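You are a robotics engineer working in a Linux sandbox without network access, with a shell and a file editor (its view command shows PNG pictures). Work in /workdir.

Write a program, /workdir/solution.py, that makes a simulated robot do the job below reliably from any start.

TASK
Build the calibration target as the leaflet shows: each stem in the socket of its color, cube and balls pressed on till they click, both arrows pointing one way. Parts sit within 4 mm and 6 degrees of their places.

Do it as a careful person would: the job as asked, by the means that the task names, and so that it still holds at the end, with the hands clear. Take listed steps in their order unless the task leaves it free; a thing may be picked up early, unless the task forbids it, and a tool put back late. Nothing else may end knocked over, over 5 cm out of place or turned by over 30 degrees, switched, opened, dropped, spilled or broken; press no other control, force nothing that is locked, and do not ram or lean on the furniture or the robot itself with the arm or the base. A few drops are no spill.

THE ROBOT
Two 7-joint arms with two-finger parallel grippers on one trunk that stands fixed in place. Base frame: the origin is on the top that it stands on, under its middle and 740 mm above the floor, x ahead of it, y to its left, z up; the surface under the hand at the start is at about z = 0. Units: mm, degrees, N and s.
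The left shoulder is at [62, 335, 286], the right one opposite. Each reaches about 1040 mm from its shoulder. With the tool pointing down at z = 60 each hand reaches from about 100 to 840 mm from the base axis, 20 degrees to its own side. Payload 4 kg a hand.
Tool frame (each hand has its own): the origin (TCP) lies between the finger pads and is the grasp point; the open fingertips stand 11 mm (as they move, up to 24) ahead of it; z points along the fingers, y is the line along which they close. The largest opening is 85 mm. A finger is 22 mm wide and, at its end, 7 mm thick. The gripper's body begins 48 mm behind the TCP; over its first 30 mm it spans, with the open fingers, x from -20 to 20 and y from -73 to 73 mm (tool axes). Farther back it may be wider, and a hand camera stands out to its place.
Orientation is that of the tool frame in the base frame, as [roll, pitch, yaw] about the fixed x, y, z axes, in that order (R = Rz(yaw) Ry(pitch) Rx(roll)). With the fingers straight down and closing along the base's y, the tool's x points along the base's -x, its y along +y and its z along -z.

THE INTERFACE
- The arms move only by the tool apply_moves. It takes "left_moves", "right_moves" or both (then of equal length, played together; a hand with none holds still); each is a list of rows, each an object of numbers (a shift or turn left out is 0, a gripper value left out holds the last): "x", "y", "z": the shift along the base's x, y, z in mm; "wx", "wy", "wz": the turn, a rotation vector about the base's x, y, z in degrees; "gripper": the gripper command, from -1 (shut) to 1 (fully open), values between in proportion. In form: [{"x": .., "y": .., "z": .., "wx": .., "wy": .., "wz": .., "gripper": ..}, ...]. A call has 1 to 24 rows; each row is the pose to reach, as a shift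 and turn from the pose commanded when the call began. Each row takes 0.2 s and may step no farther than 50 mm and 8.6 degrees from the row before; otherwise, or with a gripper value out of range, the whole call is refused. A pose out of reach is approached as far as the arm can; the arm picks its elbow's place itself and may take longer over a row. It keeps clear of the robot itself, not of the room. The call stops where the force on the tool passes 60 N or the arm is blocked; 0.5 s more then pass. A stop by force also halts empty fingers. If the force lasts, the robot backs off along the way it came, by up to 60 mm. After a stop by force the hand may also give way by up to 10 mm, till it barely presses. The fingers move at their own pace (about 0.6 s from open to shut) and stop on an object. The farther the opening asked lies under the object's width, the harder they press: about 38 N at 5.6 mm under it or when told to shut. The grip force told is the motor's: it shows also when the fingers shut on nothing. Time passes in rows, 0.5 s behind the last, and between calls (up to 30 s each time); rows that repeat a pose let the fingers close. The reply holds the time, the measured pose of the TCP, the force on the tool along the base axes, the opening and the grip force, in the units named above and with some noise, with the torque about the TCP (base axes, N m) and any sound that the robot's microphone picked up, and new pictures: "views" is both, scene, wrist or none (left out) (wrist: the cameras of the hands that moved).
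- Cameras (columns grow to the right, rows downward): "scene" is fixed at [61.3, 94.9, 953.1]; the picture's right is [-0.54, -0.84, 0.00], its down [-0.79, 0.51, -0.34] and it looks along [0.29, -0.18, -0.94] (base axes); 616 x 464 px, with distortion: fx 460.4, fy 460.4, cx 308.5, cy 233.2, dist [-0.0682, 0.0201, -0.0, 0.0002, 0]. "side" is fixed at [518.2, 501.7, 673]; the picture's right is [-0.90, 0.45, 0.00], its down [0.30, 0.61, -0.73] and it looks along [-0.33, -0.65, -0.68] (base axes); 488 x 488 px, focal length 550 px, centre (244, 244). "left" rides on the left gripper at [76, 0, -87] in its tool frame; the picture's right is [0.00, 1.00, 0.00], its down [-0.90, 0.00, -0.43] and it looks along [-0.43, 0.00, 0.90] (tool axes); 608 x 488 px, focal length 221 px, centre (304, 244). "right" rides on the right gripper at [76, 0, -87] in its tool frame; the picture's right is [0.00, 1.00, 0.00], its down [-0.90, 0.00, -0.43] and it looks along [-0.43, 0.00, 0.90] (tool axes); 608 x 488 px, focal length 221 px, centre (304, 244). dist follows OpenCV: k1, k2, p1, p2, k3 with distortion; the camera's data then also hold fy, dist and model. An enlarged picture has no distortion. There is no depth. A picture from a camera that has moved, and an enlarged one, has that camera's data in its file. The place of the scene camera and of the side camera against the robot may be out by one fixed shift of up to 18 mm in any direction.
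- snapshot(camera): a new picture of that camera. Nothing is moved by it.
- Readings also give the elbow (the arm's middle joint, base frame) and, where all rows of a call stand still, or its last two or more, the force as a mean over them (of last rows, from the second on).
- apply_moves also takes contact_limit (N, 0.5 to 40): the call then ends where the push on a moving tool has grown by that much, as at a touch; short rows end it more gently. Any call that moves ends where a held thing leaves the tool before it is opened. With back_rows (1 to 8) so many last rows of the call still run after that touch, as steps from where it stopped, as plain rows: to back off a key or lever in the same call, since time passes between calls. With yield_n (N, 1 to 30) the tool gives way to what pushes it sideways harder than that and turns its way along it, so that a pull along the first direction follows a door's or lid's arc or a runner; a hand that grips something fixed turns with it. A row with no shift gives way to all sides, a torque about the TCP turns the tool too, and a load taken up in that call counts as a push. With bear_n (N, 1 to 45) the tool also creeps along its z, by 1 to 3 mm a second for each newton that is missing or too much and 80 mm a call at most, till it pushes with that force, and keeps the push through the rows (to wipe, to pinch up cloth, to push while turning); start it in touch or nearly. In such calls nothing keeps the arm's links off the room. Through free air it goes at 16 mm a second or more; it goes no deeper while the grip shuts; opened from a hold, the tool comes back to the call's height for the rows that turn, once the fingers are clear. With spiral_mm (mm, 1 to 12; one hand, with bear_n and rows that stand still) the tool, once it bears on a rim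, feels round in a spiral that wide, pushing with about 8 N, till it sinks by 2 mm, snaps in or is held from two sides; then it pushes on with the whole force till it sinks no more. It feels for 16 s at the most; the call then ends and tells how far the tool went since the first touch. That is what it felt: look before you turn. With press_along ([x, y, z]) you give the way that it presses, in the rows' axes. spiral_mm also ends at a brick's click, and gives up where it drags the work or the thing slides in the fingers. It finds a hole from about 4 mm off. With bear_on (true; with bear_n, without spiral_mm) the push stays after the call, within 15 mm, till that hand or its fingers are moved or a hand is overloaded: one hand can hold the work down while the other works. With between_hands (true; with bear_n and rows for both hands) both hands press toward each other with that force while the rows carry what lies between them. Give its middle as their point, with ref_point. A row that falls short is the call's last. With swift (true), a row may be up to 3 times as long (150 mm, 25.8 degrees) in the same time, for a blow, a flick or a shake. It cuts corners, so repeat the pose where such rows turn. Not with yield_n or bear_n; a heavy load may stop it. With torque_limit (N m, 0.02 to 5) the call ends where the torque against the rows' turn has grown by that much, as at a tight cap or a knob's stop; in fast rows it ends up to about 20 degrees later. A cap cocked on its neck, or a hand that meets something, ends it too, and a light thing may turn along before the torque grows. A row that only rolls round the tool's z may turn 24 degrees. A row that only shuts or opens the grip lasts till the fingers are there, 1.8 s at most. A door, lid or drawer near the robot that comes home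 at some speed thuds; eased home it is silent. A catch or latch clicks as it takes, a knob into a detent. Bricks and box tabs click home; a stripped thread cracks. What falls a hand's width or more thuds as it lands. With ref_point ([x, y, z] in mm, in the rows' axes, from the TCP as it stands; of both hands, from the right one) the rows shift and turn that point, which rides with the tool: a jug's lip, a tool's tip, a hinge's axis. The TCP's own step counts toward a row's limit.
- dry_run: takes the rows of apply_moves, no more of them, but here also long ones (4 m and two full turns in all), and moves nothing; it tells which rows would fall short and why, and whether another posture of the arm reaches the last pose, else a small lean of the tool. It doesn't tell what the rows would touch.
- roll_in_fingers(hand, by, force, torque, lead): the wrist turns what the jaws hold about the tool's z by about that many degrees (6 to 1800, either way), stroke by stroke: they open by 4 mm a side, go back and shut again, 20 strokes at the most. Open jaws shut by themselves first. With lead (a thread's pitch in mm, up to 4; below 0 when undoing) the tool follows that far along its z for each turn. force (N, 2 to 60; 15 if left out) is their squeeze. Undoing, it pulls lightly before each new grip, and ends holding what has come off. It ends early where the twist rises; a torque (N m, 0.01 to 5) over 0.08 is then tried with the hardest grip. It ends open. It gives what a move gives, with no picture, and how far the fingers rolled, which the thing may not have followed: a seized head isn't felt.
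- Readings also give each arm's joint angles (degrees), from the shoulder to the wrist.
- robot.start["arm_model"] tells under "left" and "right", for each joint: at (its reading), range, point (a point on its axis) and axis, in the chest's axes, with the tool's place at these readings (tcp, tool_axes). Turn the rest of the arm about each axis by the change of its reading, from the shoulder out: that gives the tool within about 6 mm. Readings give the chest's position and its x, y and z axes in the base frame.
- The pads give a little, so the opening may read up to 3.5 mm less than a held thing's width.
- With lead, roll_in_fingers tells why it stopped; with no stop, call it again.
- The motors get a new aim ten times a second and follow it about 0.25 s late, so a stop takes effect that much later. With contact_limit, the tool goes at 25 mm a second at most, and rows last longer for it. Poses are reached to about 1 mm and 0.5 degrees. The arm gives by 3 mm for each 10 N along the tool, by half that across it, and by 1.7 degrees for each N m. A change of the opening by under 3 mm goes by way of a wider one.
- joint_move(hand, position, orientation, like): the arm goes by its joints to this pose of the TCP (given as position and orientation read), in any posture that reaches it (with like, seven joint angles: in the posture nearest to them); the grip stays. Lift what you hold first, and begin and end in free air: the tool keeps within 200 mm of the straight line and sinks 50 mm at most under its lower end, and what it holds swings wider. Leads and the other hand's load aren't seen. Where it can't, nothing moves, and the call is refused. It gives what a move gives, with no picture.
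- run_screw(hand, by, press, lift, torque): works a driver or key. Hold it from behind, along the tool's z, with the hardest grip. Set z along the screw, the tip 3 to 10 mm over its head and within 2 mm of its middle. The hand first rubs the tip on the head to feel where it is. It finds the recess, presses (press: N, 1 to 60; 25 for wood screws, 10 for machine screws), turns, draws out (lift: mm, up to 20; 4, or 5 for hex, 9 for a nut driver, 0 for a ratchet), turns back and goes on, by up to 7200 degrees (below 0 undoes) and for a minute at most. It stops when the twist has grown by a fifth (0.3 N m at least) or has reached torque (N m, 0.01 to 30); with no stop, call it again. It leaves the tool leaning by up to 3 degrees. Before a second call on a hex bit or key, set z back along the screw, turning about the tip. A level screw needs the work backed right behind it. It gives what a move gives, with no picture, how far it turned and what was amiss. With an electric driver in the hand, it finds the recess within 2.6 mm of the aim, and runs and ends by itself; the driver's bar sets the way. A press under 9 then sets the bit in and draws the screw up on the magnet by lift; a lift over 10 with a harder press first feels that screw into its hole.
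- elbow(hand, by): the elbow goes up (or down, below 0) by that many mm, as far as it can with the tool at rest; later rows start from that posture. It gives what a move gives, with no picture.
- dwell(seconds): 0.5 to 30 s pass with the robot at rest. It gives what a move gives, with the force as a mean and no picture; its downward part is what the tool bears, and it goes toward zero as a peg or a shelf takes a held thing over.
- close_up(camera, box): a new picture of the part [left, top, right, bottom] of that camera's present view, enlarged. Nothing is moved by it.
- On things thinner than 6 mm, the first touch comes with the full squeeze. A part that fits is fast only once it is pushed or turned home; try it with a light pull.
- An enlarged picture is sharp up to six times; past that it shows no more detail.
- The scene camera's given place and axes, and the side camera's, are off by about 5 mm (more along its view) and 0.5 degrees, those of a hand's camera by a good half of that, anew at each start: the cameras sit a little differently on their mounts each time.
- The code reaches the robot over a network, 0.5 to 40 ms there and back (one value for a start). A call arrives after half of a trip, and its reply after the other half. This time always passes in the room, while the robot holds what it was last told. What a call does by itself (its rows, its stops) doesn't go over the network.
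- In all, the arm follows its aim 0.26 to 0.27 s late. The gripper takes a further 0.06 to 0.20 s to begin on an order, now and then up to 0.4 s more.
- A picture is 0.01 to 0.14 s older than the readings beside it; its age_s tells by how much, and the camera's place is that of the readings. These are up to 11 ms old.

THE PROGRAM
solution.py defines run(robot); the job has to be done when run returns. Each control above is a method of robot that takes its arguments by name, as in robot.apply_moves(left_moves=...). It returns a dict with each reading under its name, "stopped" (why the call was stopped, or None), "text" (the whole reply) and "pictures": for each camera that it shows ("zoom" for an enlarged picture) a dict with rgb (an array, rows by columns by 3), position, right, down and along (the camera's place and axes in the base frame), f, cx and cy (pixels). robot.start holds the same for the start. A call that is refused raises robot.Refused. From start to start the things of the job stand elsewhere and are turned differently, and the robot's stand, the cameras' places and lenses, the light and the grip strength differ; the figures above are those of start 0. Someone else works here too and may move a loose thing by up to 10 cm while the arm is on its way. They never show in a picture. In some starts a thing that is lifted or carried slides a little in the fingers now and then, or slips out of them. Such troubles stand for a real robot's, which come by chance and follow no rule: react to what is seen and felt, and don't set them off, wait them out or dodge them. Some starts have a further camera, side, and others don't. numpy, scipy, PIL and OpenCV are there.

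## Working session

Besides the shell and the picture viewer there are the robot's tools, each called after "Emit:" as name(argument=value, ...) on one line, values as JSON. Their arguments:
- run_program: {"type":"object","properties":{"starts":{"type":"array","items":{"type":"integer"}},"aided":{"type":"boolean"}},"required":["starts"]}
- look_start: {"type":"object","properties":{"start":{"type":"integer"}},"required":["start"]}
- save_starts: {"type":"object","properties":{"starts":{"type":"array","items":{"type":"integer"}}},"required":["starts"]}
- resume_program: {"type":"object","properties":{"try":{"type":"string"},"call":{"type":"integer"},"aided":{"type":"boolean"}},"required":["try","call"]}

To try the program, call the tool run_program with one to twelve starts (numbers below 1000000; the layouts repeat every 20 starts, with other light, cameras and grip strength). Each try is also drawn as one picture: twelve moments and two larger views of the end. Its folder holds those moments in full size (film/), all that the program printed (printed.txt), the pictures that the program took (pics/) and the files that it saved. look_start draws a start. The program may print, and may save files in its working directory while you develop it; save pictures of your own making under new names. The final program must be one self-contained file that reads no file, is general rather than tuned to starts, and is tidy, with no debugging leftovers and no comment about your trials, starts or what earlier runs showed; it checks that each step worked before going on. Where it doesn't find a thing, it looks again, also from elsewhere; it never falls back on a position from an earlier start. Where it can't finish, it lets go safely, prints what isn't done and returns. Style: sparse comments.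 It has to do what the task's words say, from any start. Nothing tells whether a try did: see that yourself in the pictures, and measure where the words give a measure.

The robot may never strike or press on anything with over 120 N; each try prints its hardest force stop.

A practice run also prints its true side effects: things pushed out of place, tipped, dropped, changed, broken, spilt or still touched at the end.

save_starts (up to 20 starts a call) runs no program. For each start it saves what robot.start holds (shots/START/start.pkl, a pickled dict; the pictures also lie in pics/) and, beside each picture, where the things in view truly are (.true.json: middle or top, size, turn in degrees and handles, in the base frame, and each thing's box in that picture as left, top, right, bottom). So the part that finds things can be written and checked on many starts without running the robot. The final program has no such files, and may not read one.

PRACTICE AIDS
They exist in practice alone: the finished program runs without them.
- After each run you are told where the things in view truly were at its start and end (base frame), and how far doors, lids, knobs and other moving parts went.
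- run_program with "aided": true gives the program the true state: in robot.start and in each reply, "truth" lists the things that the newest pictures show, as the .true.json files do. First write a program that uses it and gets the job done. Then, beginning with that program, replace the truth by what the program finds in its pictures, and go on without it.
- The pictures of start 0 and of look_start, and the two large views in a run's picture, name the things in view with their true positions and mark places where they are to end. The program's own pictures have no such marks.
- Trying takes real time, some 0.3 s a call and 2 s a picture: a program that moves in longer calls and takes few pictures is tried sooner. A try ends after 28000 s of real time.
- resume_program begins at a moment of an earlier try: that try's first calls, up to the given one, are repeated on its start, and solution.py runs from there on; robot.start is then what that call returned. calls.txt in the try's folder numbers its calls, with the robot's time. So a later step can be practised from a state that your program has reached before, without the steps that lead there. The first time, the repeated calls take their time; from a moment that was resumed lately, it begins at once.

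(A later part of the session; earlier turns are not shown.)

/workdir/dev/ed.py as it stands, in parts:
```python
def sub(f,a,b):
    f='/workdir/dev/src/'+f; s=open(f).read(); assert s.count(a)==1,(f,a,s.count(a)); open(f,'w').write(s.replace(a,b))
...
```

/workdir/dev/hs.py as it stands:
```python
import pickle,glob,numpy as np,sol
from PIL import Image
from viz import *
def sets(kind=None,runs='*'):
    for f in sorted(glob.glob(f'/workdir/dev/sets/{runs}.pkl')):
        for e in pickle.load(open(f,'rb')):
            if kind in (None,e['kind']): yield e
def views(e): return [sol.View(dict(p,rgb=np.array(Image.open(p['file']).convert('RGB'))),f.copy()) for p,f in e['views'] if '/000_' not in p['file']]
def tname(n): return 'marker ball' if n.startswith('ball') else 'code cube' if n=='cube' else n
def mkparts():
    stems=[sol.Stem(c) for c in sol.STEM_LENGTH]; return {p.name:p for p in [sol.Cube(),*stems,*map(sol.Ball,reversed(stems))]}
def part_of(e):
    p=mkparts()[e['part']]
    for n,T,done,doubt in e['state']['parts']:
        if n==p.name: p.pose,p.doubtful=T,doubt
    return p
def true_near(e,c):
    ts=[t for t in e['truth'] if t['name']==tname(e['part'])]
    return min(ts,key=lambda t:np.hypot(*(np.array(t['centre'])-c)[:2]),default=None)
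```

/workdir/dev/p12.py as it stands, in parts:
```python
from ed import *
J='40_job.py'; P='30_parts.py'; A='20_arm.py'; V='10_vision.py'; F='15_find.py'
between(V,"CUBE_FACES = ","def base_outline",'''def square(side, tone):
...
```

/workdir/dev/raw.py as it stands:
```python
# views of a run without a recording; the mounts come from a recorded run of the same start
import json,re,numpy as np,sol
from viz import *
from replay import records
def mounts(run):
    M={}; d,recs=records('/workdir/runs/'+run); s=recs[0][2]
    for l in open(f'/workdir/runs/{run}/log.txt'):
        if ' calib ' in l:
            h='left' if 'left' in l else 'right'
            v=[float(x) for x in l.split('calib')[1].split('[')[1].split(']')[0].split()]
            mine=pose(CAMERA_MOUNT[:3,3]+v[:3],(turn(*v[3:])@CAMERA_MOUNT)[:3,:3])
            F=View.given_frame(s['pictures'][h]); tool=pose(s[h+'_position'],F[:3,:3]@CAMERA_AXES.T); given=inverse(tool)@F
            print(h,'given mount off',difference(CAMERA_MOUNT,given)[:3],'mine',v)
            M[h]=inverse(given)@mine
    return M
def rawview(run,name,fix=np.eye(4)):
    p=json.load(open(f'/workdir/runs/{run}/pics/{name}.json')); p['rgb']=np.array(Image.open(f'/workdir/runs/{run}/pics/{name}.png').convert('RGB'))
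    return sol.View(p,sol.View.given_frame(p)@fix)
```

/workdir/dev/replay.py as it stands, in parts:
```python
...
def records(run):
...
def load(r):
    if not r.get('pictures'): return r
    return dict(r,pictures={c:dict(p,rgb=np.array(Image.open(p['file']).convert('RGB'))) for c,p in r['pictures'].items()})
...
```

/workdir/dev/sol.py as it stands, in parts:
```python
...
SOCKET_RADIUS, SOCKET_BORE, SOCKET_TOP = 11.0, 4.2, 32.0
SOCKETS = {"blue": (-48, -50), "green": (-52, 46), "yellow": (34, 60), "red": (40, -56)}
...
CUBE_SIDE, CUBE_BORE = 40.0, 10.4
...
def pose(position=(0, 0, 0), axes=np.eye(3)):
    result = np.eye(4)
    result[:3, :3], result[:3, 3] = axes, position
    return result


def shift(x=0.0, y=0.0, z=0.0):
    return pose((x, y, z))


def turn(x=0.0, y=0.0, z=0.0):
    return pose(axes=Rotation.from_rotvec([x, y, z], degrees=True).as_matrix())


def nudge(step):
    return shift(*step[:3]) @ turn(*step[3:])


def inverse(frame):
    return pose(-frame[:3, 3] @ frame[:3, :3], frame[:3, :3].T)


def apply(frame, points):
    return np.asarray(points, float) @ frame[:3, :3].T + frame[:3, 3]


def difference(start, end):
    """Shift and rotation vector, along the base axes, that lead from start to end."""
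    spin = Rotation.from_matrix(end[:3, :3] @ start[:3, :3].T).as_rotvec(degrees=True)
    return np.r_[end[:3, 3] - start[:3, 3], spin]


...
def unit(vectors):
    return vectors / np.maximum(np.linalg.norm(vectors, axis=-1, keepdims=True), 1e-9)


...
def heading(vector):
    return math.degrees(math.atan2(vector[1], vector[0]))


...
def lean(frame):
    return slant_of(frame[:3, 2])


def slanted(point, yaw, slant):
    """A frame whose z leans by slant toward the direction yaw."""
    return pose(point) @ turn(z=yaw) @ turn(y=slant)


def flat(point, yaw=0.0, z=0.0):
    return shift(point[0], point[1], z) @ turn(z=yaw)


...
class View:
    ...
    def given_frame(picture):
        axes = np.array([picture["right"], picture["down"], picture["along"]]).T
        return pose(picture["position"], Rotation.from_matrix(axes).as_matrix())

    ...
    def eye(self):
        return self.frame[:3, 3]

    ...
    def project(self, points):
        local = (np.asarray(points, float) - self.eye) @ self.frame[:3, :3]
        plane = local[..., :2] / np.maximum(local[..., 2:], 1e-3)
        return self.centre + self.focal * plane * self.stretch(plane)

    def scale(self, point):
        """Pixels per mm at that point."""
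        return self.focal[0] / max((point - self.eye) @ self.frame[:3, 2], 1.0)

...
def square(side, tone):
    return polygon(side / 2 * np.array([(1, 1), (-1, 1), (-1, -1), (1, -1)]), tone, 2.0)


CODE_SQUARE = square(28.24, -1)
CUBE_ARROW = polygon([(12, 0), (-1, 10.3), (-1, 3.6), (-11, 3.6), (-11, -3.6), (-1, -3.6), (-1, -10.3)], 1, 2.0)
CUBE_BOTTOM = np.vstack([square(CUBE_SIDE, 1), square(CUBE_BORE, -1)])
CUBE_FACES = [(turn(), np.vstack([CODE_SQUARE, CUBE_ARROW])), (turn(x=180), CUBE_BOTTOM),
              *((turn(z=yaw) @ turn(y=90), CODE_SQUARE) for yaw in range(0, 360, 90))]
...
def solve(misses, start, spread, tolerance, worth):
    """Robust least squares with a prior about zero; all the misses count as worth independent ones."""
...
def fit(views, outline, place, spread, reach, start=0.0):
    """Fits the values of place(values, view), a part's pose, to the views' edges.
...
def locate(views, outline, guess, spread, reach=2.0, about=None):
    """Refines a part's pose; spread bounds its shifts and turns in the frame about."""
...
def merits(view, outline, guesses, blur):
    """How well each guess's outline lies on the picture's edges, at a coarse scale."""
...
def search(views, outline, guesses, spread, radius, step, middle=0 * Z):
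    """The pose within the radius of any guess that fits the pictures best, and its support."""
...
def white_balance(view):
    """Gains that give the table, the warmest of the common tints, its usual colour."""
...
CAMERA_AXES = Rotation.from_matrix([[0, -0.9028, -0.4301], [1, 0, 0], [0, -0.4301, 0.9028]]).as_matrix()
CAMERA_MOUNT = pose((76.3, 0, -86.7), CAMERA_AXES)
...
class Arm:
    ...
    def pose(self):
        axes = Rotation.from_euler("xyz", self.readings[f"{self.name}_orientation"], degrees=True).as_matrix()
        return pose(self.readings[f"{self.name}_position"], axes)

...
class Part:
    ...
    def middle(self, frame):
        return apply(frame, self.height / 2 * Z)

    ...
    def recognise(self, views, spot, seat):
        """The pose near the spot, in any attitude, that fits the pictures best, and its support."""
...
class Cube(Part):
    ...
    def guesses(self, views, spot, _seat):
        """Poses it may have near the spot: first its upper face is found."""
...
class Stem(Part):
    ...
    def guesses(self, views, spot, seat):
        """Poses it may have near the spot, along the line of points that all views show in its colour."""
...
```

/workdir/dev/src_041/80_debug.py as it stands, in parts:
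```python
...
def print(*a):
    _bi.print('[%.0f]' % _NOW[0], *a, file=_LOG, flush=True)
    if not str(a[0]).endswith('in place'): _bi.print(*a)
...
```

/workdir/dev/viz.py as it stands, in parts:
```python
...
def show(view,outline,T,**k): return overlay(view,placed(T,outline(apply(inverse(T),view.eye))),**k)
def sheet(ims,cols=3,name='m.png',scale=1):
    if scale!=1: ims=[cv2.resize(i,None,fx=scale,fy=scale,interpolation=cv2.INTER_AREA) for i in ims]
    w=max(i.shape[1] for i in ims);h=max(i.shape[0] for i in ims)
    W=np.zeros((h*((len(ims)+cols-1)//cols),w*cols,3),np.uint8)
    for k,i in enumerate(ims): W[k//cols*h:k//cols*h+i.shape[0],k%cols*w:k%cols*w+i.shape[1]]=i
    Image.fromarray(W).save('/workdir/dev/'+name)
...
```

```bash
cd /workdir/dev; cat > mkcubes.py <<'EOF'
from raw import *
from hs import sets,part_of,true_near,views
OUT=[]
def meet(vs):
    A=np.zeros((3,3));b=np.zeros(3)
    for v in vs:
        d=unit(v.frame[:3,:3]@np.r_[(v.size/2-v.centre)/v.focal,1]); P=np.eye(3)-np.outer(d,d); A+=P; b+=P@v.eye
    return np.linalg.solve(A,b)
def pack(vs): return [(dict(rgb=v.rgb,f=v.focal[0],cx=v.centre[0]+.5,cy=v.centre[1]+.5),v.frame) for v in vs]
for e in sets('examine'):
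    if e['part']=='cube':
        p=part_of(e); spot=p.middle(p.pose); t=true_near(e,spot); vs=[v for v in views(e) if v.focal[0]>230]
        if vs: OUT.append((f"{e['run']}:{e['t']}",pack(vs),spot,e['state']['base'],t and (t['centre'],t['tilt'])))
for s,base,groups in ((316,flat((249,-58),-115),[(('111','116','120'),'right'),(('152','159','164'),'left'),(('217','222','226'),'left'),(('444','448','452'),'left'),(('487','493','498'),'left'),(('248','252','256'),'right')]),
     (313,flat((227,-79),-190),[(('144','149','153'),'right')]),(314,flat((370,-146),180),[(('082','089','095'),'right'),(('141','146','152'),'right')])):
    M=mounts(f'043_start{s}')
    for names,h in groups:
        vs=[rawview(f'042_start{s}',n+'_zoom',M[h]) for n in names]; OUT.append((f'{s}:{names[0]}',pack(vs),meet(vs),base,None))
pickle.dump(OUT,open('sets/cubes.dat','wb')); print(len(OUT))
EOF
python3 mkcubes.py; cat > t44.py <<'EOF'
# cube recogniser on stored sets, with jittered spots
from viz import *
import time
from multiprocessing import Pool
cv2.setNumThreads(1)
S=pickle.load(open('sets/cubes.dat','rb')); c=Cube()
def job(k):
    name,vs,spot,base,t=S[k]; vs=[View(p,f) for p,f in vs]; out=[f'{k} {name} spot {spot.round()} true {t}']; ims=[]
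    for j in ((0,0,0),(7,3,0),(-6,9,0),(-3,-11,0)):
        t0=time.time(); T,s=c.recognise(vs,spot+j,base@c.seat)
        out.append('     %s z %s x %s sup %.2f  %.1fs'%(c.middle(T).round(1),T[:3,2].round(1),T[:3,0].round(1),s,time.time()-t0))
    return '\n'.join(out)
if __name__=='__main__':
    with Pool(2) as P:
        for r in P.imap(job,[int(a) for a in sys.argv[1:]] or range(len(S))): print(r,flush=True)
EOF
timeout 560 python3 t44.py
```

```text
right given mount off [-1.58  1.12 -0.57] mine [-1.0, 3.3, 2.7, -0.2, 0.1, 0.2]
left given mount off [ 0.93 -0.25  0.54] mine [-7.4, 3.8, 8.7, -0.1, -0.5, 0.3]
right given mount off [-1.02  1.21 -0.12] mine [1.3, -0.4, 0.1, -0.0, 0.3, -0.3]
left given mount off [ 0.27 -0.82  0.37] mine [-1.3, -2.0, 0.5, -0.2, -0.3, -0.1]
right given mount off [-0.25 -1.4  -0.45] mine [1.6, 0.2, 3.7, 0.3, -0.2, 0.2]
left given mount off [ 0.09  0.17 -0.01] mine [-1.1, 2.6, 0.4, 0.2, -0.3, -0.5]
26
0 019_start35:78.2 spot [329.  75.  54.] true ([206.0, 54.0, 20.0], 90)
     [337.5  56.2  57.5] z [-0.4 -0.9  0. ] x [ 0.9 -0.4 -0.2] sup 0.11  9.4s
     [343.4  94.6  57.6] z [ 0.   1.  -0.1] x [-0.   0.1  1. ] sup 0.11  9.7s
     [343.4  94.1  57.9] z [-0.   0.1  1. ] x [ 0.1  1.  -0.1] sup 0.13  9.3s
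     [338.4  55.7  57.3] z [-0.3 -0.9  0. ] x [ 0.2 -0.   1. ] sup 0.11  9.7s
1 019_start35:130.7 spot [205.  55.  20.] true ([206.0, 54.0, 20.0], 90)
     [205.8  54.   20.3] z [-1.  -0.2  0. ] x [0. 0. 1.] sup 0.99  10.0s
     [205.8  54.   20.3] z [-1.  -0.2  0. ] x [0. 0. 1.] sup 0.99  10.1s
     [205.8  54.   20.3] z [-1.  -0.2  0. ] x [0. 0. 1.] sup 0.99  9.8s
     [205.8  54.   20.3] z [-1.  -0.2  0. ] x [0. 0. 1.] sup 0.99  10.1s
2 019_start35:198.8 spot [210.  58.  20.] true ([150.0, 128.0, 20.0], 90)
     [230.9  65.6  34. ] z [ 0.   0.2 -1. ] x [ 0.3 -0.9 -0.2] sup 0.05  9.8s
     [198.9  75.4  29. ] z [ 0.1  1.  -0.1] x [-0.8  0.1  0.6] sup 0.03  9.6s
     [200.   91.5  30. ] z [ 0.8  0.  -0.6] x [0.1 1.  0.1] sup 0.10  9.4s
     [217.9  64.6  26.8] z [-0.5 -0.  -0.9] x [-0.9 -0.2  0.5] sup 0.06  8.9s
3 019_start35:438.9 spot [150. 131.  20.] true ([150.0, 131.0, 20.0], 90)
     [150.1 130.7  20.3] z [-1.  -0.1  0. ] x [0. 0. 1.] sup 0.99  10.0s
     [150.1 130.7  20.3] z [-1.  -0.1  0. ] x [0. 0. 1.] sup 0.99  9.8s
     [150.1 130.7  20.3] z [-1.  -0.1  0. ] x [0. 0. 1.] sup 0.99  9.6s
     [150.1 130.7  20.3] z [-1.  -0.1  0. ] x [0. 0. 1.] sup 0.99  9.0s
4 029_start31:87.7 spot [348.  57.  54.] true ([348.0, -77.0, 20.0], 90)
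     [353.3  75.9  21.1] z [ 0.  -0.1 -1. ] x [ 0.5 -0.9  0.1] sup 0.09  9.2s
     [359.2  81.1  56.4] z [-0.2  0.   1. ] x [ 0. -1.  0.] sup 0.07  10.0s
     [357.3  80.9  56.4] z [0. 0. 1.] x [-1.  -0.2  0. ] sup 0.13  10.0s
     [328.4  52.9  57.1] z [-0.8  0.5 -0.1] x [-0.2 -0.1  1. ] sup 0.09  10.7s
5 029_start31:139.4 spot [348. -78.  20.] true ([348.0, -77.0, 20.0], 90)
     [348.2 -77.1  20.1] z [0.1 1.  0. ] x [ 1.  -0.1 -0. ] sup 0.98  9.7s
     [348.2 -77.1  20.1] z [0.1 1.  0. ] x [ 0. -0.  1.] sup 0.98  9.6s
     [348.2 -77.1  20.1] z [0.1 1.  0. ] x [ 0. -0.  1.] sup 0.98  10.1s
     [348.2 -77.1  20.1] z [0.1 1.  0. ] x [ 0. -0.  1.] sup 0.98  10.6s
6 029_start31:176.3 spot [348. -77.  20.] true ([396.0, -54.0, 20.0], 90)
     [362.2 -70.6  25.5] z [1.  0.  0.1] x [ 0.   0.8 -0.5] sup 0.10  10.4s
     [356.2 -63.4  24.7] z [ 1.  -0.2 -0.2] x [-0.1 -0.9  0.4] sup 0.17  10.5s
     [361.2 -47.5  19.9] z [-1.   0.2  0. ] x [ 0. -0.  1.] sup 0.22  10.7s
     [361.6 -74.9  32.2] z [ 0.9  0.3 -0.2] x [-0.2  0.  -1. ] sup 0.07  10.8s
7 029_start31:246.2 spot [400. -55.  20.] true ([396.0, -54.0, 20.0], 90)
     [395.2 -53.8  20.4] z [0.2 1.  0. ] x [-0. -0.  1.] sup 0.98  9.9s
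     [395.2 -53.8  20.4] z [0.2 1.  0. ] x [-0. -0.  1.] sup 0.98  10.8s
     [395.2 -53.8  20.4] z [0.2 1.  0. ] x [-0. -0.  1.] sup 0.98  11.1s
     [395.2 -53.8  20.4] z [0.2 1.  0. ] x [-0. -0.  1.] sup 0.98  11.1s
8 029_start31:339.1 spot [380. -85.  20.] true ([379.0, -84.0, 20.0], 90)
     [378.9 -83.3  20.2] z [-0.4  0.9  0. ] x [-0.9 -0.4 -0. ] sup 0.99  9.5s
     [378.9 -83.3  20.2] z [-0.4  0.9  0. ] x [-0.9 -0.4 -0. ] sup 0.99  9.6s
     [378.8 -83.4  20.1] z [-0.4  0.9  0. ] x [-0.9 -0.4  0. ] sup 0.98  9.5s
     [378.8 -83.4  20.1] z [-0.4  0.9  0. ] x [-0.9 -0.4  0. ] sup 0.98  9.7s
9 034_start51:137.2 spot [348.  57.  54.] true ([232.0, -25.0, 20.0], 0)
     [334.   76.1  29.1] z [ 0.   0.5 -0.8] x [ 1.  -0.1 -0.1] sup 0.12  8.8s
     [371.6  44.2  59.1] z [-0.  1.  0.] x [ 0.3 -0.   1. ] sup 0.10  9.6s
     [328.   66.2  27.5] z [-0.5 -0.2 -0.9] x [ 0.3 -0.9  0.1] sup 0.08  9.4s
     [365.9  40.6  56.3] z [-0.3  0.8  0.5] x [1.  0.3 0.1] sup 0.09  10.0s
10 034_start54:367.4 spot [ 470. -310.   20.] true ([463.0, -352.0, 20.0], 180)
     [ 462.5 -310.6   26.5] z [-0.1 -0.9 -0.4] x [ 1.  -0.1 -0. ] sup 0.25  9.8s
     [ 462.6 -310.6   26.5] z [-0.1 -0.9 -0.4] x [ 1.  -0.1 -0. ] sup 0.25  9.8s
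     [ 464.9 -309.5   22.5] z [-1.   0.1 -0. ] x [-0.1 -0.9 -0.3] sup 0.22  10.0s
     [ 463.9 -307.2   26.2] z [-1.   0.1  0. ] x [ 0.1  0.5 -0.9] sup 0.21  10.0s
11 038_start85:81.9 spot [330. -57.  54.] true ([318.0, -51.0, 62.0], 24)
     [309.5 -36.1  33.8] z [ 0.9 -0.3 -0. ] x [-0.3 -0.9  0. ] sup 0.27  9.9s
     [328.1 -42.4  33.6] z [-1.   0.3  0. ] x [0. 0. 1.] sup 0.28  10.1s
     [306.4 -35.1  33.8] z [-0.  0. -1.] x [ 1.  -0.3 -0. ] sup 0.34  9.7s
     [337.  -80.7  55.5] z [-0.4 -0.9  0.1] x [-0.9  0.5  0.1] sup 0.12  9.6s
12 038_start85:135.7 spot [292. -32.  20.] true ([296.0, -32.0, 34.0], 90)
     [296.  -31.6  34.2] z [-0.9  0.3  0. ] x [ 0. -0.  1.] sup 0.93  10.2s
     [296.  -31.6  34.2] z [-0.9  0.3  0. ] x [ 0. -0.  1.] sup 0.93  10.2s
     [296.  -31.6  34.2] z [-0.9  0.3  0. ] x [ 0. -0.  1.] sup 0.92  10.2s
     [296.  -31.6  34.2] z [-0.9  0.3  0. ] x [ 0. -0.  1.] sup 0.93  10.2s
13 038_start85:196.2 spot [296. -32.  34.] true ([296.0, -32.0, 34.0], 90)
     [296.2 -31.6  34. ] z [-0.9  0.3  0. ] x [ 0. -0.  1.] sup 0.93  9.8s
     [296.2 -31.6  34. ] z [-0.9  0.3  0. ] x [ 0. -0.  1.] sup 0.93  9.9s
     [296.2 -31.6  34. ] z [-0.9  0.3  0. ] x [ 0. -0.  1.] sup 0.93  9.9s
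     [296.2 -31.6  34. ] z [-0.9  0.3  0. ] x [ 0. -0.  1.] sup 0.93  9.9s
14 038_start85:252.9 spot [296. -32.  34.] true ([296.0, -32.0, 34.0], 90)
     [296.2 -31.6  34.3] z [-0.9  0.3  0. ] x [ 0. -0.  1.] sup 0.93  10.2s
     [296.2 -31.6  34.3] z [-0.9  0.3  0. ] x [ 0. -0.  1.] sup 0.93  10.0s
     [296.2 -31.6  34.3] z [-0.9  0.3  0. ] x [ 0. -0.  1.] sup 0.92  9.0s
     [296.2 -31.6  34.3] z [-0.9  0.3  0. ] x [ 0. -0.  1.] sup 0.93  10.1s
15 038_start85:304.8 spot [296. -32.  34.] true ([296.0, -32.0, 34.0], 90)
     [296.1 -31.7  34. ] z [-0.9  0.3  0. ] x [ 0. -0.  1.] sup 0.93  9.8s
     [296.1 -31.7  34. ] z [-0.9  0.3  0. ] x [ 0. -0.  1.] sup 0.93  9.7s
     [296.1 -31.7  34. ] z [-0.9  0.3  0. ] x [ 0. -0.  1.] sup 0.93  8.7s
     [296.1 -31.7  34. ] z [-0.9  0.3  0. ] x [ 0. -0.  1.] sup 0.93  10.3s
16 038_start85:376.6 spot [230. 120.  20.] true ([231.0, 120.0, 20.0], 90)
     [231.  120.   20.5] z [-1.  0.  0.] x [-0. -1.  0.] sup 0.99  9.9s
     [231.  120.   20.5] z [-1.  0.  0.] x [-0. -1.  0.] sup 0.99  10.6s
     [231.  120.   20.5] z [-1.  0.  0.] x [-0. -1.  0.] sup 0.99  10.1s
     [231.  120.   20.5] z [-1.  0.  0.] x [-0. -1.  0.] sup 0.99  8.9s
17 316:111 spot [ 354. -346.   17.] true None
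     [ 355.9 -345.7   17.3] z [-0.7 -0.7 -0. ] x [-0.7  0.7  0. ] sup 0.41  10.0s
     [ 356.3 -345.4   17. ] z [-0.7 -0.7 -0. ] x [-0. -0.  1.] sup 0.36  10.3s
     [ 356.2 -345.5   17. ] z [-0.7 -0.7 -0. ] x [-0.7  0.7 -0. ] sup 0.36  9.7s
     [ 356.2 -345.5   17.1] z [-0.7 -0.7 -0. ] x [-0.7  0.7  0. ] sup 0.36  8.7s
18 316:152 spot [290.  60.  20.] true None
     [290.   59.6  21.2] z [ 0.  1. -0.] x [ 0. -0. -1.] sup 0.97  8.9s
     [290.   59.6  21.2] z [ 0.  1. -0.] x [ 0. -0. -1.] sup 0.97  9.8s
     [289.9  59.6  21.2] z [ 0.  1. -0.] x [ 0. -0. -1.] sup 0.97  9.3s
     [290.   59.6  21.2] z [ 0.  1. -0.] x [ 0. -0. -1.] sup 0.97  8.6s
19 316:217 spot [170.  60.  20.] true None
     [183.6  57.   20.7] z [ 0.3  1.  -0. ] x [-0.  0.  1.] sup 0.99  9.3s
     [183.6  57.   20.7] z [ 0.3  1.  -0. ] x [-0.  0.  1.] sup 0.99  10.3s
     [183.6  57.   20.7] z [ 0.3  1.  -0. ] x [-0.  0.  1.] sup 0.99  9.5s
     [183.6  57.   20.7] z [ 0.3  1.  -0. ] x [-0.  0.  1.] sup 0.99  8.8s
20 316:444 spot [190.  62.  20.] true None
     [183.5  56.9  20.6] z [ 0.3  1.  -0. ] x [0. 0. 1.] sup 0.97  8.9s
     [183.5  56.9  20.6] z [ 0.3  1.  -0. ] x [0. 0. 1.] sup 0.98  9.6s
     [183.5  56.9  20.6] z [ 0.3  1.  -0. ] x [0. 0. 1.] sup 0.96  9.8s
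     [183.5  56.9  20.6] z [ 0.3  1.  -0. ] x [0. 0. 1.] sup 0.97  9.1s
21 316:487 spot [410. 300.  20.] true None
     [409.7 300.4  20.9] z [0.7 0.7 0. ] x [ 0. -0. -1.] sup 0.99  9.3s
     [409.7 300.4  20.9] z [0.7 0.7 0. ] x [-0.  0.  1.] sup 0.99  10.4s
     [409.7 300.4  20.9] z [0.7 0.7 0. ] x [ 0. -0. -1.] sup 0.99  9.9s
     [409.7 300.4  20.9] z [0.7 0.7 0. ] x [-0.  0.  1.] sup 0.99  9.7s
22 316:248 spot [ 221. -109.   17.] true None
     [216.8 -96.7  17.8] z [ 0.9 -0.4  0.2] x [ 0.2 -0.  -1. ] sup 0.10  9.5s
     [219.  -87.7  27. ] z [ 0.8 -0.5  0.2] x [ 0.3  0.2 -0.9] sup 0.08  8.9s
     [212.1 -77.6  29.1] z [-0.5  0.9  0.1] x [ 0.4  0.3 -0.9] sup 0.05  9.5s
     [ 222.4 -119.2   28. ] z [0.6 0.5 0.6] x [ 0.7 -0.7 -0.1] sup 0.08  9.9s
23 313:144 spot [ 216. -116.   18.] true None
     [ 220.6 -111.4   32.6] z [1.  0.2 0. ] x [-0.  0.  1.] sup 0.50  9.8s
     [ 220.7 -111.8   33.3] z [ 0. -0.  1.] x [-1.  -0.2  0. ] sup 0.84  9.2s
     [ 222.  -111.    32.2] z [-0. -0.  1.] x [-1.  -0.2 -0. ] sup 0.51  10.6s
     [ 220.7 -111.4   32.6] z [1.  0.2 0. ] x [-0.  0.  1.] sup 0.50  10.0s
24 314:082 spot [ 371. -147.   53.] true None
     [ 373.  -165.3   26.6] z [ 0.1 -0.4 -0.9] x [-0.2  0.9 -0.4] sup 0.12  9.7s
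     [ 371.1 -167.2   27.4] z [-1.  -0.2  0.1] x [-0.  -0.5 -0.8] sup 0.13  9.9s
     [ 368.4 -152.7   33.2] z [1.  0.1 0. ] x [ 0.1 -1.  -0. ] sup 0.12  10.4s
     [ 377.1 -171.3   34.1] z [-0.   0.1  1. ] x [1. 0. 0.] sup 0.20  9.8s
25 314:141 spot [ 378. -194.   19.] true None
     [ 376.5 -186.5   33.2] z [-0. -0.  1.] x [-1.  -0.1 -0. ] sup 0.40  10.1s
     [ 376.5 -186.5   33.2] z [-0. -0.  1.] x [-1.  -0.1 -0. ] sup 0.40  10.8s
     [ 376.5 -186.5   33.2] z [-0. -0.  1.] x [-1.  -0.1 -0. ] sup 0.40  10.5s
     [ 378.6 -188.6   35.5] z [0. 0. 1.] x [-1.  -0.1  0. ] sup 0.33  9.5s
```

```bash
cd /workdir/dev; cat > t45.py <<'EOF'
# offline calibration from an unrecorded run's own pictures
from raw import *
def calib(run,rec,h,names,base):
    d,recs=records('/workdir/runs/'+rec); s=recs[0][2]
    F=View.given_frame(s['pictures'][h]); tool=pose(s[h+'_position'],F[:3,:3]@CAMERA_AXES.T); given=inverse(tool)@F
    views=[rawview(run,n+'_zoom',inverse(given)@CAMERA_MOUNT) for n in names]
    def place(values, view): return view.frame @ inverse(view.frame @ nudge(values[:6])) @ base @ flat(values[6:8], values[8])
    def misses(values): return np.ravel([view.project(apply(place(values, view), corners)) - view.project(apply(frame, corners)) for view, frame in zip(views, seen)])
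    corners = np.c_[list(SOCKETS.values()), [SOCKET_TOP] * 4]
    seen = [search([view], base_outline, [base], (5, 5, 5, 0, 0, 3), 18, 3)[0] for view in views]
    spread = np.array([5, 5, 5, 0.6, 0.6, 0.6, 10, 10, 5])
    values, support = fit(views, base_outline, place, spread, 2.0, solve(misses, 0 * spread, spread, 1e3, 1))
    m=CAMERA_MOUNT@nudge(values[:6]); print(run,h,difference(CAMERA_MOUNT,m),'sup %.2f'%support,values[6:])
    return inverse(given)@m
if __name__=='__main__':
    calib('042_start316','043_start316','right',('022','026','029'),flat((249,-58),-115))
    calib('042_start316','043_start316','left',('040','044','047'),flat((249,-58),-115))
    calib('042_start313','043_start313','right',('027','030','034'),flat((227,-79),-190))
    calib('042_start314','043_start314','right',('022','026','029'),flat((370,-146),180))
EOF
python3 t45.py; cat > t46.py <<'EOF'
from viz import *
S=pickle.load(open('sets/cubes.dat','rb')); c=Cube(); ims=[]
for k in map(int,sys.argv[1:]):
    name,vs,spot,base,t=S[k]; vs=[View(p,f) for p,f in vs]
    gs=c.guesses(vs,spot,None)
    for g in gs[::24]: print('  face',c.middle(g).round(1),round(lean(g)))
    T,s=c.recognise(vs,spot,base@c.seat); print(k,name,c.middle(T).round(1),s)
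    for v in vs:
        im=show(v,c.outline,T); u=v.project(c.middle(T)); r=int(v.scale(c.middle(T))*40)
        ims.append(cv2.resize(cv2.getRectSubPix(im,(2*r,2*r),(float(u[0]),float(u[1]))),(260,260)))
sheet(ims,6)
EOF
python3 t46.py 17 23 25 11
```

```text
042_start316 right [-2.32  4.16  2.52 -0.19  0.02 -0.26] sup 0.96 [-1.54  0.78  0.35]
042_start316 left [-7.64  3.58  8.46 -0.03 -0.3  -0.18] sup 0.93 [ 0.19 -0.13  0.52]
042_start313 right [ 0.38  0.87  0.43 -0.    0.31 -0.39] sup 0.95 [-1.15 -0.58  0.66]
042_start314 right [ 1.16 -1.37  3.4   0.32 -0.11  0.08] sup 0.97 [-0.88  1.36 -0.07]
  face [ 355.8 -346.    18. ] 179
  face [ 353.5 -351.9   24. ] 158
  face [ 349.  -339.    17.2] 178
  face [ 346.9 -344.9   26.4] 156
17 316:111 [ 355.9 -345.7   17.3] 0.4132231404958678
  face [ 220.9 -112.1   33.8] 180
  face [ 220.1 -107.2   29. ] 147
  face [ 221.1 -111.2   33.1] 178
  face [ 219.5 -100.3   25.7] 154
23 313:144 [ 220.6 -111.4   32.6] 0.49586776859504134
  face [ 377.7 -186.5   33.6] 180
  face [ 373.2 -193.9   25.8] 170
  face [ 377.2 -187.    32.8] 179
  face [ 378.1 -173.8   26.5] 156
25 314:141 [ 376.5 -186.5   33.2] 0.3987730061349693
  face [339.9 -42.2  21.1] 173
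  face [334.  -37.6  28.4] 157
  face [310.3 -36.3  34.2] 179
  face [318.5 -38.7  27.8] 154
11 038_start85:81.9 [309.5 -36.1  33.8] 0.26627218934911245
```

View /workdir/dev/m.png

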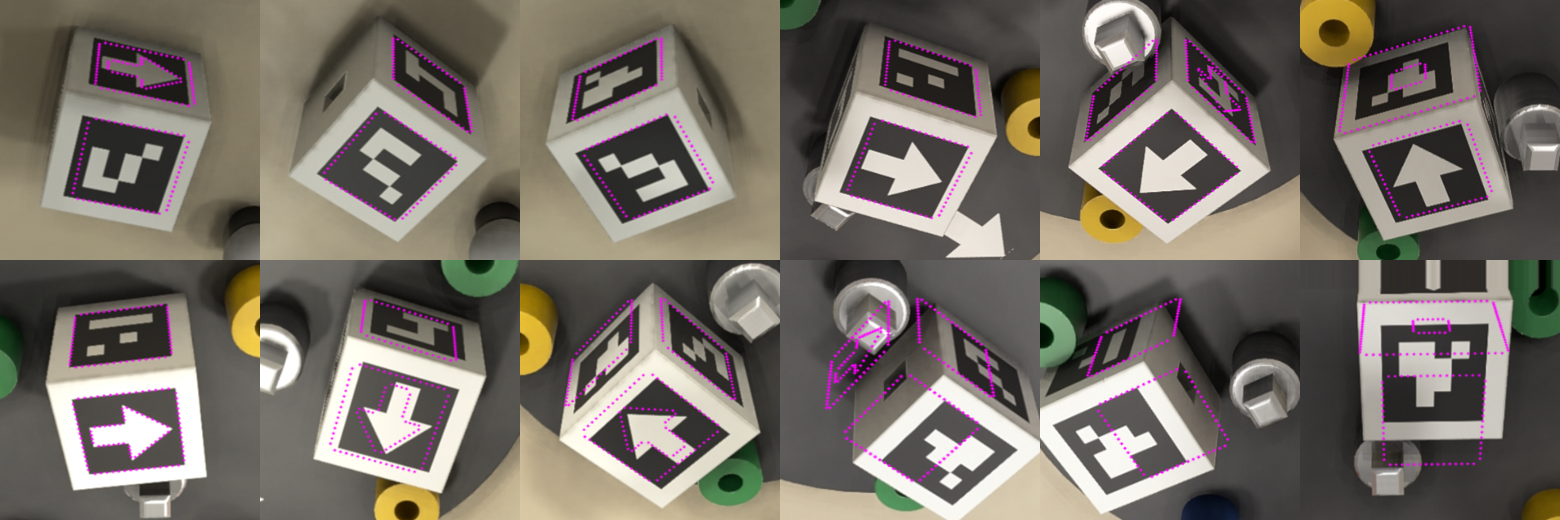

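```bash
cd /workdir/dev; python3 - <<'EOF'
from replay import records
from viz import *
d,recs=records('/workdir/runs/043_start316'); last={}
for n,k,r in recs[:140]:
    if isinstance(r,dict):
        for h in('left','right'):
            if h+'_position' in r: last[h]=np.array(r[h+'_position'])
        if n in('snapshot','close_up') and k['camera']!='scene':
            p=list(r['pictures'].values())[0]; h=k['camera']; F=View.given_frame(p); tool=F@inverse(CAMERA_MOUNT)
            e=tool[:3,3]-last[h]; print(h,'yaw %.0f'%heading(tool[:3,0]),'base',e.round(1),'tool',(e@tool[:3,:3]).round(1))
EOF
```

```text
left yaw -0 base [ 0.6 -0.3 -0.5] tool [0.6 0.3 0.5]
right yaw 0 base [1.5 1.1 0.3] tool [ 1.5 -1.1 -0.3]
right yaw -29 base [1.6 1.  0.5] tool [ 1.  -1.6 -0.5]
right yaw -29 base [1.5 0.8 0.3] tool [ 0.9 -1.5 -0.3]
right yaw 56 base [ 1.5  1.2 -0.1] tool [1.8 0.5 0.1]
right yaw 141 base [1.3 1.  0.3] tool [-0.4  1.6 -0.3]
left yaw 21 base [ 0.4 -0.1 -0.7] tool [0.3 0.2 0.7]
left yaw 21 base [ 0.2 -0.1 -0.9] tool [0.1 0.2 0.9]
left yaw -64 base [ 0.3 -0.5 -0.3] tool [ 0.6 -0.1  0.3]
left yaw -150 base [-0.8 -0.9 -0.8] tool [ 1.1 -0.4  0.8]
right yaw 105 base [1.6 0.6 0.2] tool [ 0.2  1.7 -0.2]
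right yaw 105 base [1.7 0.6 0.6] tool [-0.   1.8 -0.6]
right yaw 12 base [1.9 1.2 0.2] tool [ 2.1 -0.7 -0.2]
right yaw 12 base [2.  1.3 0.2] tool [ 2.2 -0.8 -0.3]
right yaw 12 base [1.6 1.  0.1] tool [ 1.8 -0.6 -0.1]
right yaw 12 base [1.5 0.8 0. ] tool [ 1.6 -0.4 -0. ]
right yaw 155 base [1.3 0.9 0.2] tool [-0.8  1.4 -0.2]
right yaw 155 base [1.4 0.7 0.4] tool [-1.   1.2 -0.4]
right yaw 155 base [1.7 0.8 0.5] tool [-1.2  1.5 -0.5]
right yaw 135 base [1.6 0.8 0.3] tool [-0.6  1.7 -0.3]
right yaw 135 base [1.9 1.  0.3] tool [-0.6  2.1 -0.3]
right yaw 135 base [1.4 1.  0.3] tool [-0.3  1.7 -0.3]
right yaw 135 base [1.7 1.  0.5] tool [-0.5  1.9 -0.5]
right yaw 125 base [1.6 0.8 0.2] tool [-0.3  1.7 -0.2]
right yaw 125 base [1.5 1.  0.3] tool [-0.   1.8 -0.3]
right yaw 125 base [1.7 0.7 0.3] tool [-0.4  1.8 -0.3]
left yaw -75 base [-0.2 -0.7 -0.7] tool [0.6 0.4 0.7]
left yaw -75 base [-0.2 -0.6 -0.5] tool [0.5 0.4 0.5]
left yaw -75 base [ 0.3 -1.  -0.5] tool [ 1.  -0.   0.5]
left yaw -75 base [-0.  -0.7 -0.5] tool [0.7 0.2 0.5]
left yaw -70 base [ 0.1 -0.9 -0.6] tool [0.9 0.2 0.6]
left yaw -70 base [ 0.2 -1.  -0.5] tool [1.  0.1 0.5]
left yaw -70 base [ 0.1 -0.8 -0.5] tool [0.7 0.2 0.5]
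```

```bash
cd /workdir; md5sum solution.py dev/final_041.py; cd dev; cat > raw.py <<'EOF'
# views of a run without a recording; the offset between given camera place and TCP comes from a recorded run of that start
import json,re,numpy as np,sol
from viz import *
from replay import records
def offsets(rec):
    d,recs=records('/workdir/runs/'+rec); last={}; E={'left':[],'right':[]}
    for n,k,r in recs:
        if isinstance(r,dict):
            for h in E:
                if h+'_position' in r: last[h]=np.array(r[h+'_position'])
            if n in('snapshot','close_up') and k['camera']!='scene':
                h=k['camera']; tool=View.given_frame(list(r['pictures'].values())[0])@inverse(CAMERA_MOUNT); E[h].append((tool[:3,:3],tool[:3,3]-last[h]))
    out={}
    for h,L in E.items():
        A=np.vstack([np.c_[np.eye(3),R] for R,e in L]+[0.3*np.eye(6)]); b=np.r_[np.concatenate([e for R,e in L]),np.zeros(6)]
        out[h]=np.linalg.lstsq(A,b,rcond=None)[0]
    return out
def rawview(run,name,off=None,mount=CAMERA_MOUNT):
    p=json.load(open(f'/workdir/runs/{run}/pics/{name}.json')); p['rgb']=np.array(Image.open(f'/workdir/runs/{run}/pics/{name}.png').convert('RGB'))
    if off is None: return sol.View(p)
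    tool=View.given_frame(p)@inverse(CAMERA_MOUNT); tool[:3,3]-=off[:3]+tool[:3,:3]@off[3:]
    return sol.View(p,tool@mount)
def calib(run,off,names,base):
    views=[rawview(run,n+'_zoom',off) for n in names]
    def place(values, view): return view.frame @ inverse(view.frame @ nudge(values[:6])) @ base @ flat(values[6:8], values[8])
    def misses(values): return np.ravel([view.project(apply(place(values, view), corners)) - view.project(apply(frame, corners)) for view, frame in zip(views, seen)])
    corners = np.c_[list(SOCKETS.values()), [SOCKET_TOP] * 4]
    seen = [search([view], base_outline, [base], (5, 5, 5, 0, 0, 3), 18, 3)[0] for view in views]
    spread = np.array([5, 5, 5, 0.6, 0.6, 0.6, 10, 10, 5])
    values, support = fit(views, base_outline, place, spread, 2.0, solve(misses, 0 * spread, spread, 1e3, 1))
    m=CAMERA_MOUNT@nudge(values[:6]); print(run,difference(CAMERA_MOUNT,m),'sup %.2f'%support,values[6:])
    return m
EOF
python3 - <<'EOF'
import re
s=open('/workdir/dev/mkcubes.py').read()
i=s.index("for s,base,groups")
s=s[:i]+'''CAL={(316,'right'):('022','026','029'),(316,'left'):('040','044','047'),(313,'right'):('027','030','034'),(314,'right'):('022','026','029'),(312,'right'):('023','027','030')}
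for s,base,groups in ((316,flat((249,-58),-115),[(('111','116','120'),'right'),(('152','159','164'),'left'),(('217','222','226'),'left'),(('444','448','452'),'left'),(('487','493','498'),'left'),(('248','252','256'),'right')]),
     (313,flat((227,-79),-190),[(('144','149','153'),'right')]),(314,flat((370,-146),180),[(('082','089','095'),'right'),(('141','146','152'),'right')])):
    O=offsets(f'043_start{s}'); M={h:calib(f'042_start{s}',O[h],n,base) for (q,h),n in CAL.items() if q==s}
    for names,h in groups:
        vs=[rawview(f'042_start{s}',n+'_zoom',O[h],M[h]) for n in names]; OUT.append((f'{s}:{names[0]}',pack(vs),meet(vs),base,None))
pickle.dump(OUT,open('sets/cubes.dat','wb')); print(len(OUT))
'''
open('/workdir/dev/mkcubes.py','w').write(s)
EOF
python3 mkcubes.py; timeout 400 python3 t44.py 17 18 19 20 21 23 25
```

```text
94e8f88bddcfced31154f6b7cf72b1a8  solution.py
94e8f88bddcfced31154f6b7cf72b1a8  dev/final_041.py
042_start316 [-0.78  3.02  2.83 -0.19  0.03 -0.26] sup 0.96 [-0.04 -0.28  0.35]
042_start316 [-7.92  3.75  8.49 -0.03 -0.3  -0.18] sup 0.93 [-0.09 -0.1   0.53]
042_start313 [ 1.39 -0.3   0.02  0.    0.31 -0.39] sup 0.95 [-0.27  0.9   0.66]
042_start314 [ 1.41 -0.01  3.57  0.32 -0.11  0.08] sup 0.97 [-0.43  0.09 -0.07]
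26
17 316:111 spot [ 352. -347.   19.] true None
     [ 354.4 -347.6   20. ] z [-0.7 -0.7 -0. ] x [-0.7  0.7  0. ] sup 0.99  10.6s
     [ 354.4 -347.6   20. ] z [-0.7 -0.7 -0. ] x [-0.7  0.7  0. ] sup 0.99  10.8s
     [ 354.4 -347.6   20. ] z [-0.7 -0.7 -0. ] x [-0.7  0.7  0. ] sup 0.99  9.9s
     [ 354.4 -347.6   20. ] z [-0.7 -0.7 -0. ] x [-0.7  0.7  0. ] sup 0.99  10.1s
18 316:152 spot [290.  60.  19.] true None
     [290.1  60.   20.1] z [-0.  1. -0.] x [-1. -0. -0.] sup 0.98  10.1s
     [290.1  60.   20.1] z [-0.  1. -0.] x [-1. -0. -0.] sup 0.98  10.5s
     [290.1  60.   20.1] z [-0.  1. -0.] x [1. 0. 0.] sup 0.98  10.0s
     [290.1  60.   20.1] z [-0.  1. -0.] x [1. 0. 0.] sup 0.98  10.2s
19 316:217 spot [170.  60.  19.] true None
     [183.8  57.3  20. ] z [0.3 1.  0. ] x [-0. -0.  1.] sup 0.99  10.3s
     [183.8  57.3  20. ] z [0.3 1.  0. ] x [-0. -0.  1.] sup 0.99  10.4s
     [183.8  57.3  20. ] z [0.3 1.  0. ] x [-0. -0.  1.] sup 0.99  10.6s
     [183.8  57.3  20. ] z [0.3 1.  0. ] x [-0. -0.  1.] sup 0.99  10.3s
20 316:444 spot [190.  63.  19.] true None
     [183.7  57.1  20. ] z [ 0.3  1.  -0. ] x [0. 0. 1.] sup 0.99  10.0s
     [183.7  57.1  20. ] z [ 0.3  1.  -0. ] x [0. 0. 1.] sup 0.99  10.2s
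     [183.7  57.1  20. ] z [ 0.3  1.  -0. ] x [0. 0. 1.] sup 0.99  10.3s
     [183.7  57.1  20. ] z [ 0.3  1.  -0. ] x [0. 0. 1.] sup 0.99  10.4s
21 316:487 spot [410. 300.  19.] true None
     [409.9 300.6  19.9] z [0.7 0.7 0. ] x [-0. -0.  1.] sup 0.99  11.4s
     [409.9 300.6  19.9] z [0.7 0.7 0. ] x [-0. -0.  1.] sup 0.99  11.1s
     [409.9 300.6  19.9] z [0.7 0.7 0. ] x [-0. -0.  1.] sup 0.99  11.0s
     [409.9 300.6  19.9] z [0.7 0.7 0. ] x [-0. -0.  1.] sup 0.99  11.2s
23 313:144 spot [ 215. -118.   19.] true None
     [ 220.5 -113.2   34. ] z [0. 0. 1.] x [-1.  -0.2  0. ] sup 0.99  10.3s
     [ 220.5 -113.2   33.9] z [0. 0. 1.] x [-1.  -0.2  0. ] sup 0.99  10.3s
     [ 220.5 -113.2   34. ] z [0. 0. 1.] x [-1.  -0.2  0. ] sup 0.99  10.5s
     [ 220.5 -113.2   34. ] z [0. 0. 1.] x [-1.  -0.2  0. ] sup 0.99  10.9s
25 314:141 spot [ 378. -193.   19.] true None
     [ 377.6 -185.8   34.4] z [-0. -0.  1.] x [-1.  -0.1 -0. ] sup 0.99  10.3s
     [ 377.6 -185.8   34.4] z [-0. -0.  1.] x [-1.  -0.1 -0. ] sup 0.99  10.3s
     [ 377.6 -185.8   34.4] z [-0. -0.  1.] x [-1.  -0.1 -0. ] sup 0.99  10.6s
     [ 377.6 -185.8   34.4] z [-0. -0.  1.] x [-1.  -0.1 -0. ] sup 0.99  10.2s
```

```bash
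cd /workdir/dev; cat > t47.py <<'EOF'
# ranking of the 24 attitudes
from viz import *
import sol
from multiprocessing import Pool
cv2.setNumThreads(1)
S=pickle.load(open('sets/cubes.dat','rb')); c=Cube()
TRUE={18:((290.1,60,20.1),(0,-1,0)),19:((183.8,57.3,20),(.27,.96,0)),20:((183.8,57.3,20),(.27,.96,0)),21:((409.9,300.6,20),(.72,.69,0)),17:((354.4,-347.6,20),(-.67,-.74,0)),
 1:((205.8,54,20.3),(-.99,-.156,0)),5:((348.2,-77.1,20.1),(.1,1,0)),8:((378.9,-83.3,20.2),(-.4,.9,0)),12:((296,-31.6,34.2),(-.95,.3,0)),16:((231,120,20.5),(-1,0,0))}
def job(k):
    name,vs,spot,base,t=S[k]; vs=[View(p,f) for p,f in vs]; out=[f'{k} {name}']
    m,z=TRUE[k]; T=slanted(m,heading(z),90)
    T=locate(vs,lambda e:CODE_SQUARE,pose(np.array(m)+20.3*Z)@turn(z=heading(z)),(1,1,1,1,1,4),2.0)[0]@shift(z=-20.3)@turn(y=90)
    G=[T@pose(axes=a)@shift(z=-20) for a in Rotation.create_group('O').as_matrix()]
    for label,bottom in (('tone1',np.vstack([square(40,1),square(CUBE_BORE,-1)])),('tone0',np.vstack([square(40,0),square(CUBE_BORE,-1)])),('hole',square(CUBE_BORE,-1))):
        sol.CUBE_FACES[1]=(turn(x=180),bottom)
        me=sum(merits(v,cube_outline,G,0.6) for v in vs)
        su=np.array([locate(vs,cube_outline,g,(2,2,2,4,4,4),2.0,pose(apply(g,20*Z)))[1] for g in G])
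        right=np.array([g[:3,2]@T[:3,2]>.9 for g in G])
        out.append('   %s merit right %.2f wrong %.2f | support right %s wrong %.2f'%(label,me[right].max(),me[~right].max(),np.sort(su[right])[::-1].round(2),su[~right].max()))
    return '\n'.join(out)
if __name__=='__main__':
    with Pool(2) as P:
        for r in P.imap(job,list(TRUE)): print(r,flush=True)
EOF
timeout 560 python3 t47.py
```

```text
18 316:152
   tone1 merit right 0.59 wrong 0.63 | support right [0.74 0.74 0.74 0.74] wrong 0.71
   tone0 merit right 0.74 wrong 0.63 | support right [0.95 0.95 0.95 0.95] wrong 0.71
   hole merit right 0.78 wrong 0.63 | support right [0.98 0.98 0.98 0.98] wrong 0.71
19 316:217
   tone1 merit right 0.63 wrong 0.62 | support right [0.8  0.73 0.71 0.71] wrong 0.75
   tone0 merit right 0.78 wrong 0.62 | support right [0.95 0.87 0.86 0.86] wrong 0.80
   hole merit right 0.83 wrong 0.62 | support right [0.98 0.89 0.88 0.88] wrong 0.75
20 316:444
   tone1 merit right 0.68 wrong 0.60 | support right [0.8  0.74 0.73 0.73] wrong 0.66
   tone0 merit right 0.80 wrong 0.62 | support right [0.91 0.84 0.84 0.83] wrong 0.68
   hole merit right 0.83 wrong 0.61 | support right [0.94 0.87 0.85 0.85] wrong 0.69
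21 316:487
   tone1 merit right 0.68 wrong 0.65 | support right [0.83 0.83 0.83 0.83] wrong 0.75
   tone0 merit right 0.78 wrong 0.65 | support right [0.95 0.95 0.95 0.95] wrong 0.75
   hole merit right 0.80 wrong 0.65 | support right [0.98 0.98 0.98 0.98] wrong 0.75
17 316:111
   tone1 merit right 0.84 wrong 0.66 | support right [0.98 0.9  0.89 0.89] wrong 0.78
   tone0 merit right 0.84 wrong 0.72 | support right [0.98 0.9  0.89 0.89] wrong 0.85
   hole merit right 0.84 wrong 0.72 | support right [0.98 0.9  0.89 0.89] wrong 0.90
1 019_start35:130.7
   tone1 merit right 0.84 wrong 0.72 | support right [1.   0.92 0.9  0.9 ] wrong 0.85
   tone0 merit right 0.84 wrong 0.74 | support right [1.   0.92 0.9  0.9 ] wrong 0.88
   hole merit right 0.84 wrong 0.74 | support right [1.   0.92 0.9  0.9 ] wrong 0.93
5 029_start31:139.4
   tone1 merit right 0.62 wrong 0.63 | support right [0.75 0.75 0.75 0.75] wrong 0.62
   tone0 merit right 0.76 wrong 0.63 | support right [0.93 0.93 0.93 0.93] wrong 0.64
   hole merit right 0.79 wrong 0.63 | support right [0.88 0.88 0.88 0.88] wrong 0.62
8 029_start31:339.1
   tone1 merit right 0.66 wrong 0.65 | support right [0.71 0.66 0.65 0.64] wrong 0.59
   tone0 merit right 0.76 wrong 0.65 | support right [0.75 0.68 0.68 0.68] wrong 0.62
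   hole merit right 0.80 wrong 0.65 | support right [0.79 0.71 0.71 0.7 ] wrong 0.61
12 038_start85:135.7
   tone1 merit right 0.74 wrong 0.60 | support right [0.87 0.81 0.81 0.8 ] wrong 0.71
   tone0 merit right 0.81 wrong 0.63 | support right [0.91 0.85 0.84 0.84] wrong 0.75
   hole merit right 0.82 wrong 0.62 | support right [0.95 0.86 0.85 0.85] wrong 0.72
16 038_start85:376.6
   tone1 merit right 0.70 wrong 0.56 | support right [0.86 0.8  0.79 0.78] wrong 0.73
   tone0 merit right 0.79 wrong 0.62 | support right [0.89 0.82 0.82 0.82] wrong 0.74
   hole merit right 0.82 wrong 0.63 | support right [0.96 0.9  0.89 0.89] wrong 0.73
```

```bash
cd /workdir/dev; python3 - <<'EOF'
from ed import *
sub('10_vision.py',"CUBE_BOTTOM = np.vstack([square(CUBE_SIDE, 1), square(CUBE_BORE, -1)])","CUBE_BOTTOM = np.vstack([square(CUBE_SIDE, 0), square(CUBE_BORE, -1)])")
EOF
cat src/[0-5]*.py > sol.py
cat > t48.py <<'EOF'
from raw import *
R='042_start314'; base=flat((370,-146),180); O=offsets('043_start314'); M=calib(R,O['right'],('022','026','029'),base)
st=Stem('red'); seat=base@st.seat; ims=[]
vs=[rawview(R,n+'_zoom',O['right'],M) for n in ('310','315','321')]
bal=white_balance(rawview(R,'311_right',O['right'],M))
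for v in vs: v.balance=bal
pickle.dump((vs,seat),open('sets/onsocket.dat','wb'))
g=st.guesses(vs,st.middle(seat),seat); print(len(g), g and (st.middle(g[30]),g[30][:3,2]))
T,s=st.recognise(vs,st.middle(seat),seat); print(st.middle(T),T[:3,2],s)
for v in vs: ims.append(show(v,st.outline,T))
sheet(ims,3,scale=.8)
EOF
python3 t48.py
```

```text
042_start314 [ 1.41 -0.01  3.57  0.32 -0.11  0.08] sup 0.97 [-0.43  0.09 -0.07]
122 (array([324.04, -95.  ,  44.66]), array([-0.05,  0.9 ,  0.44]))
[323.72 -89.33  47.44] [ 0.06 -0.9  -0.43] 0.3313953488372093
```

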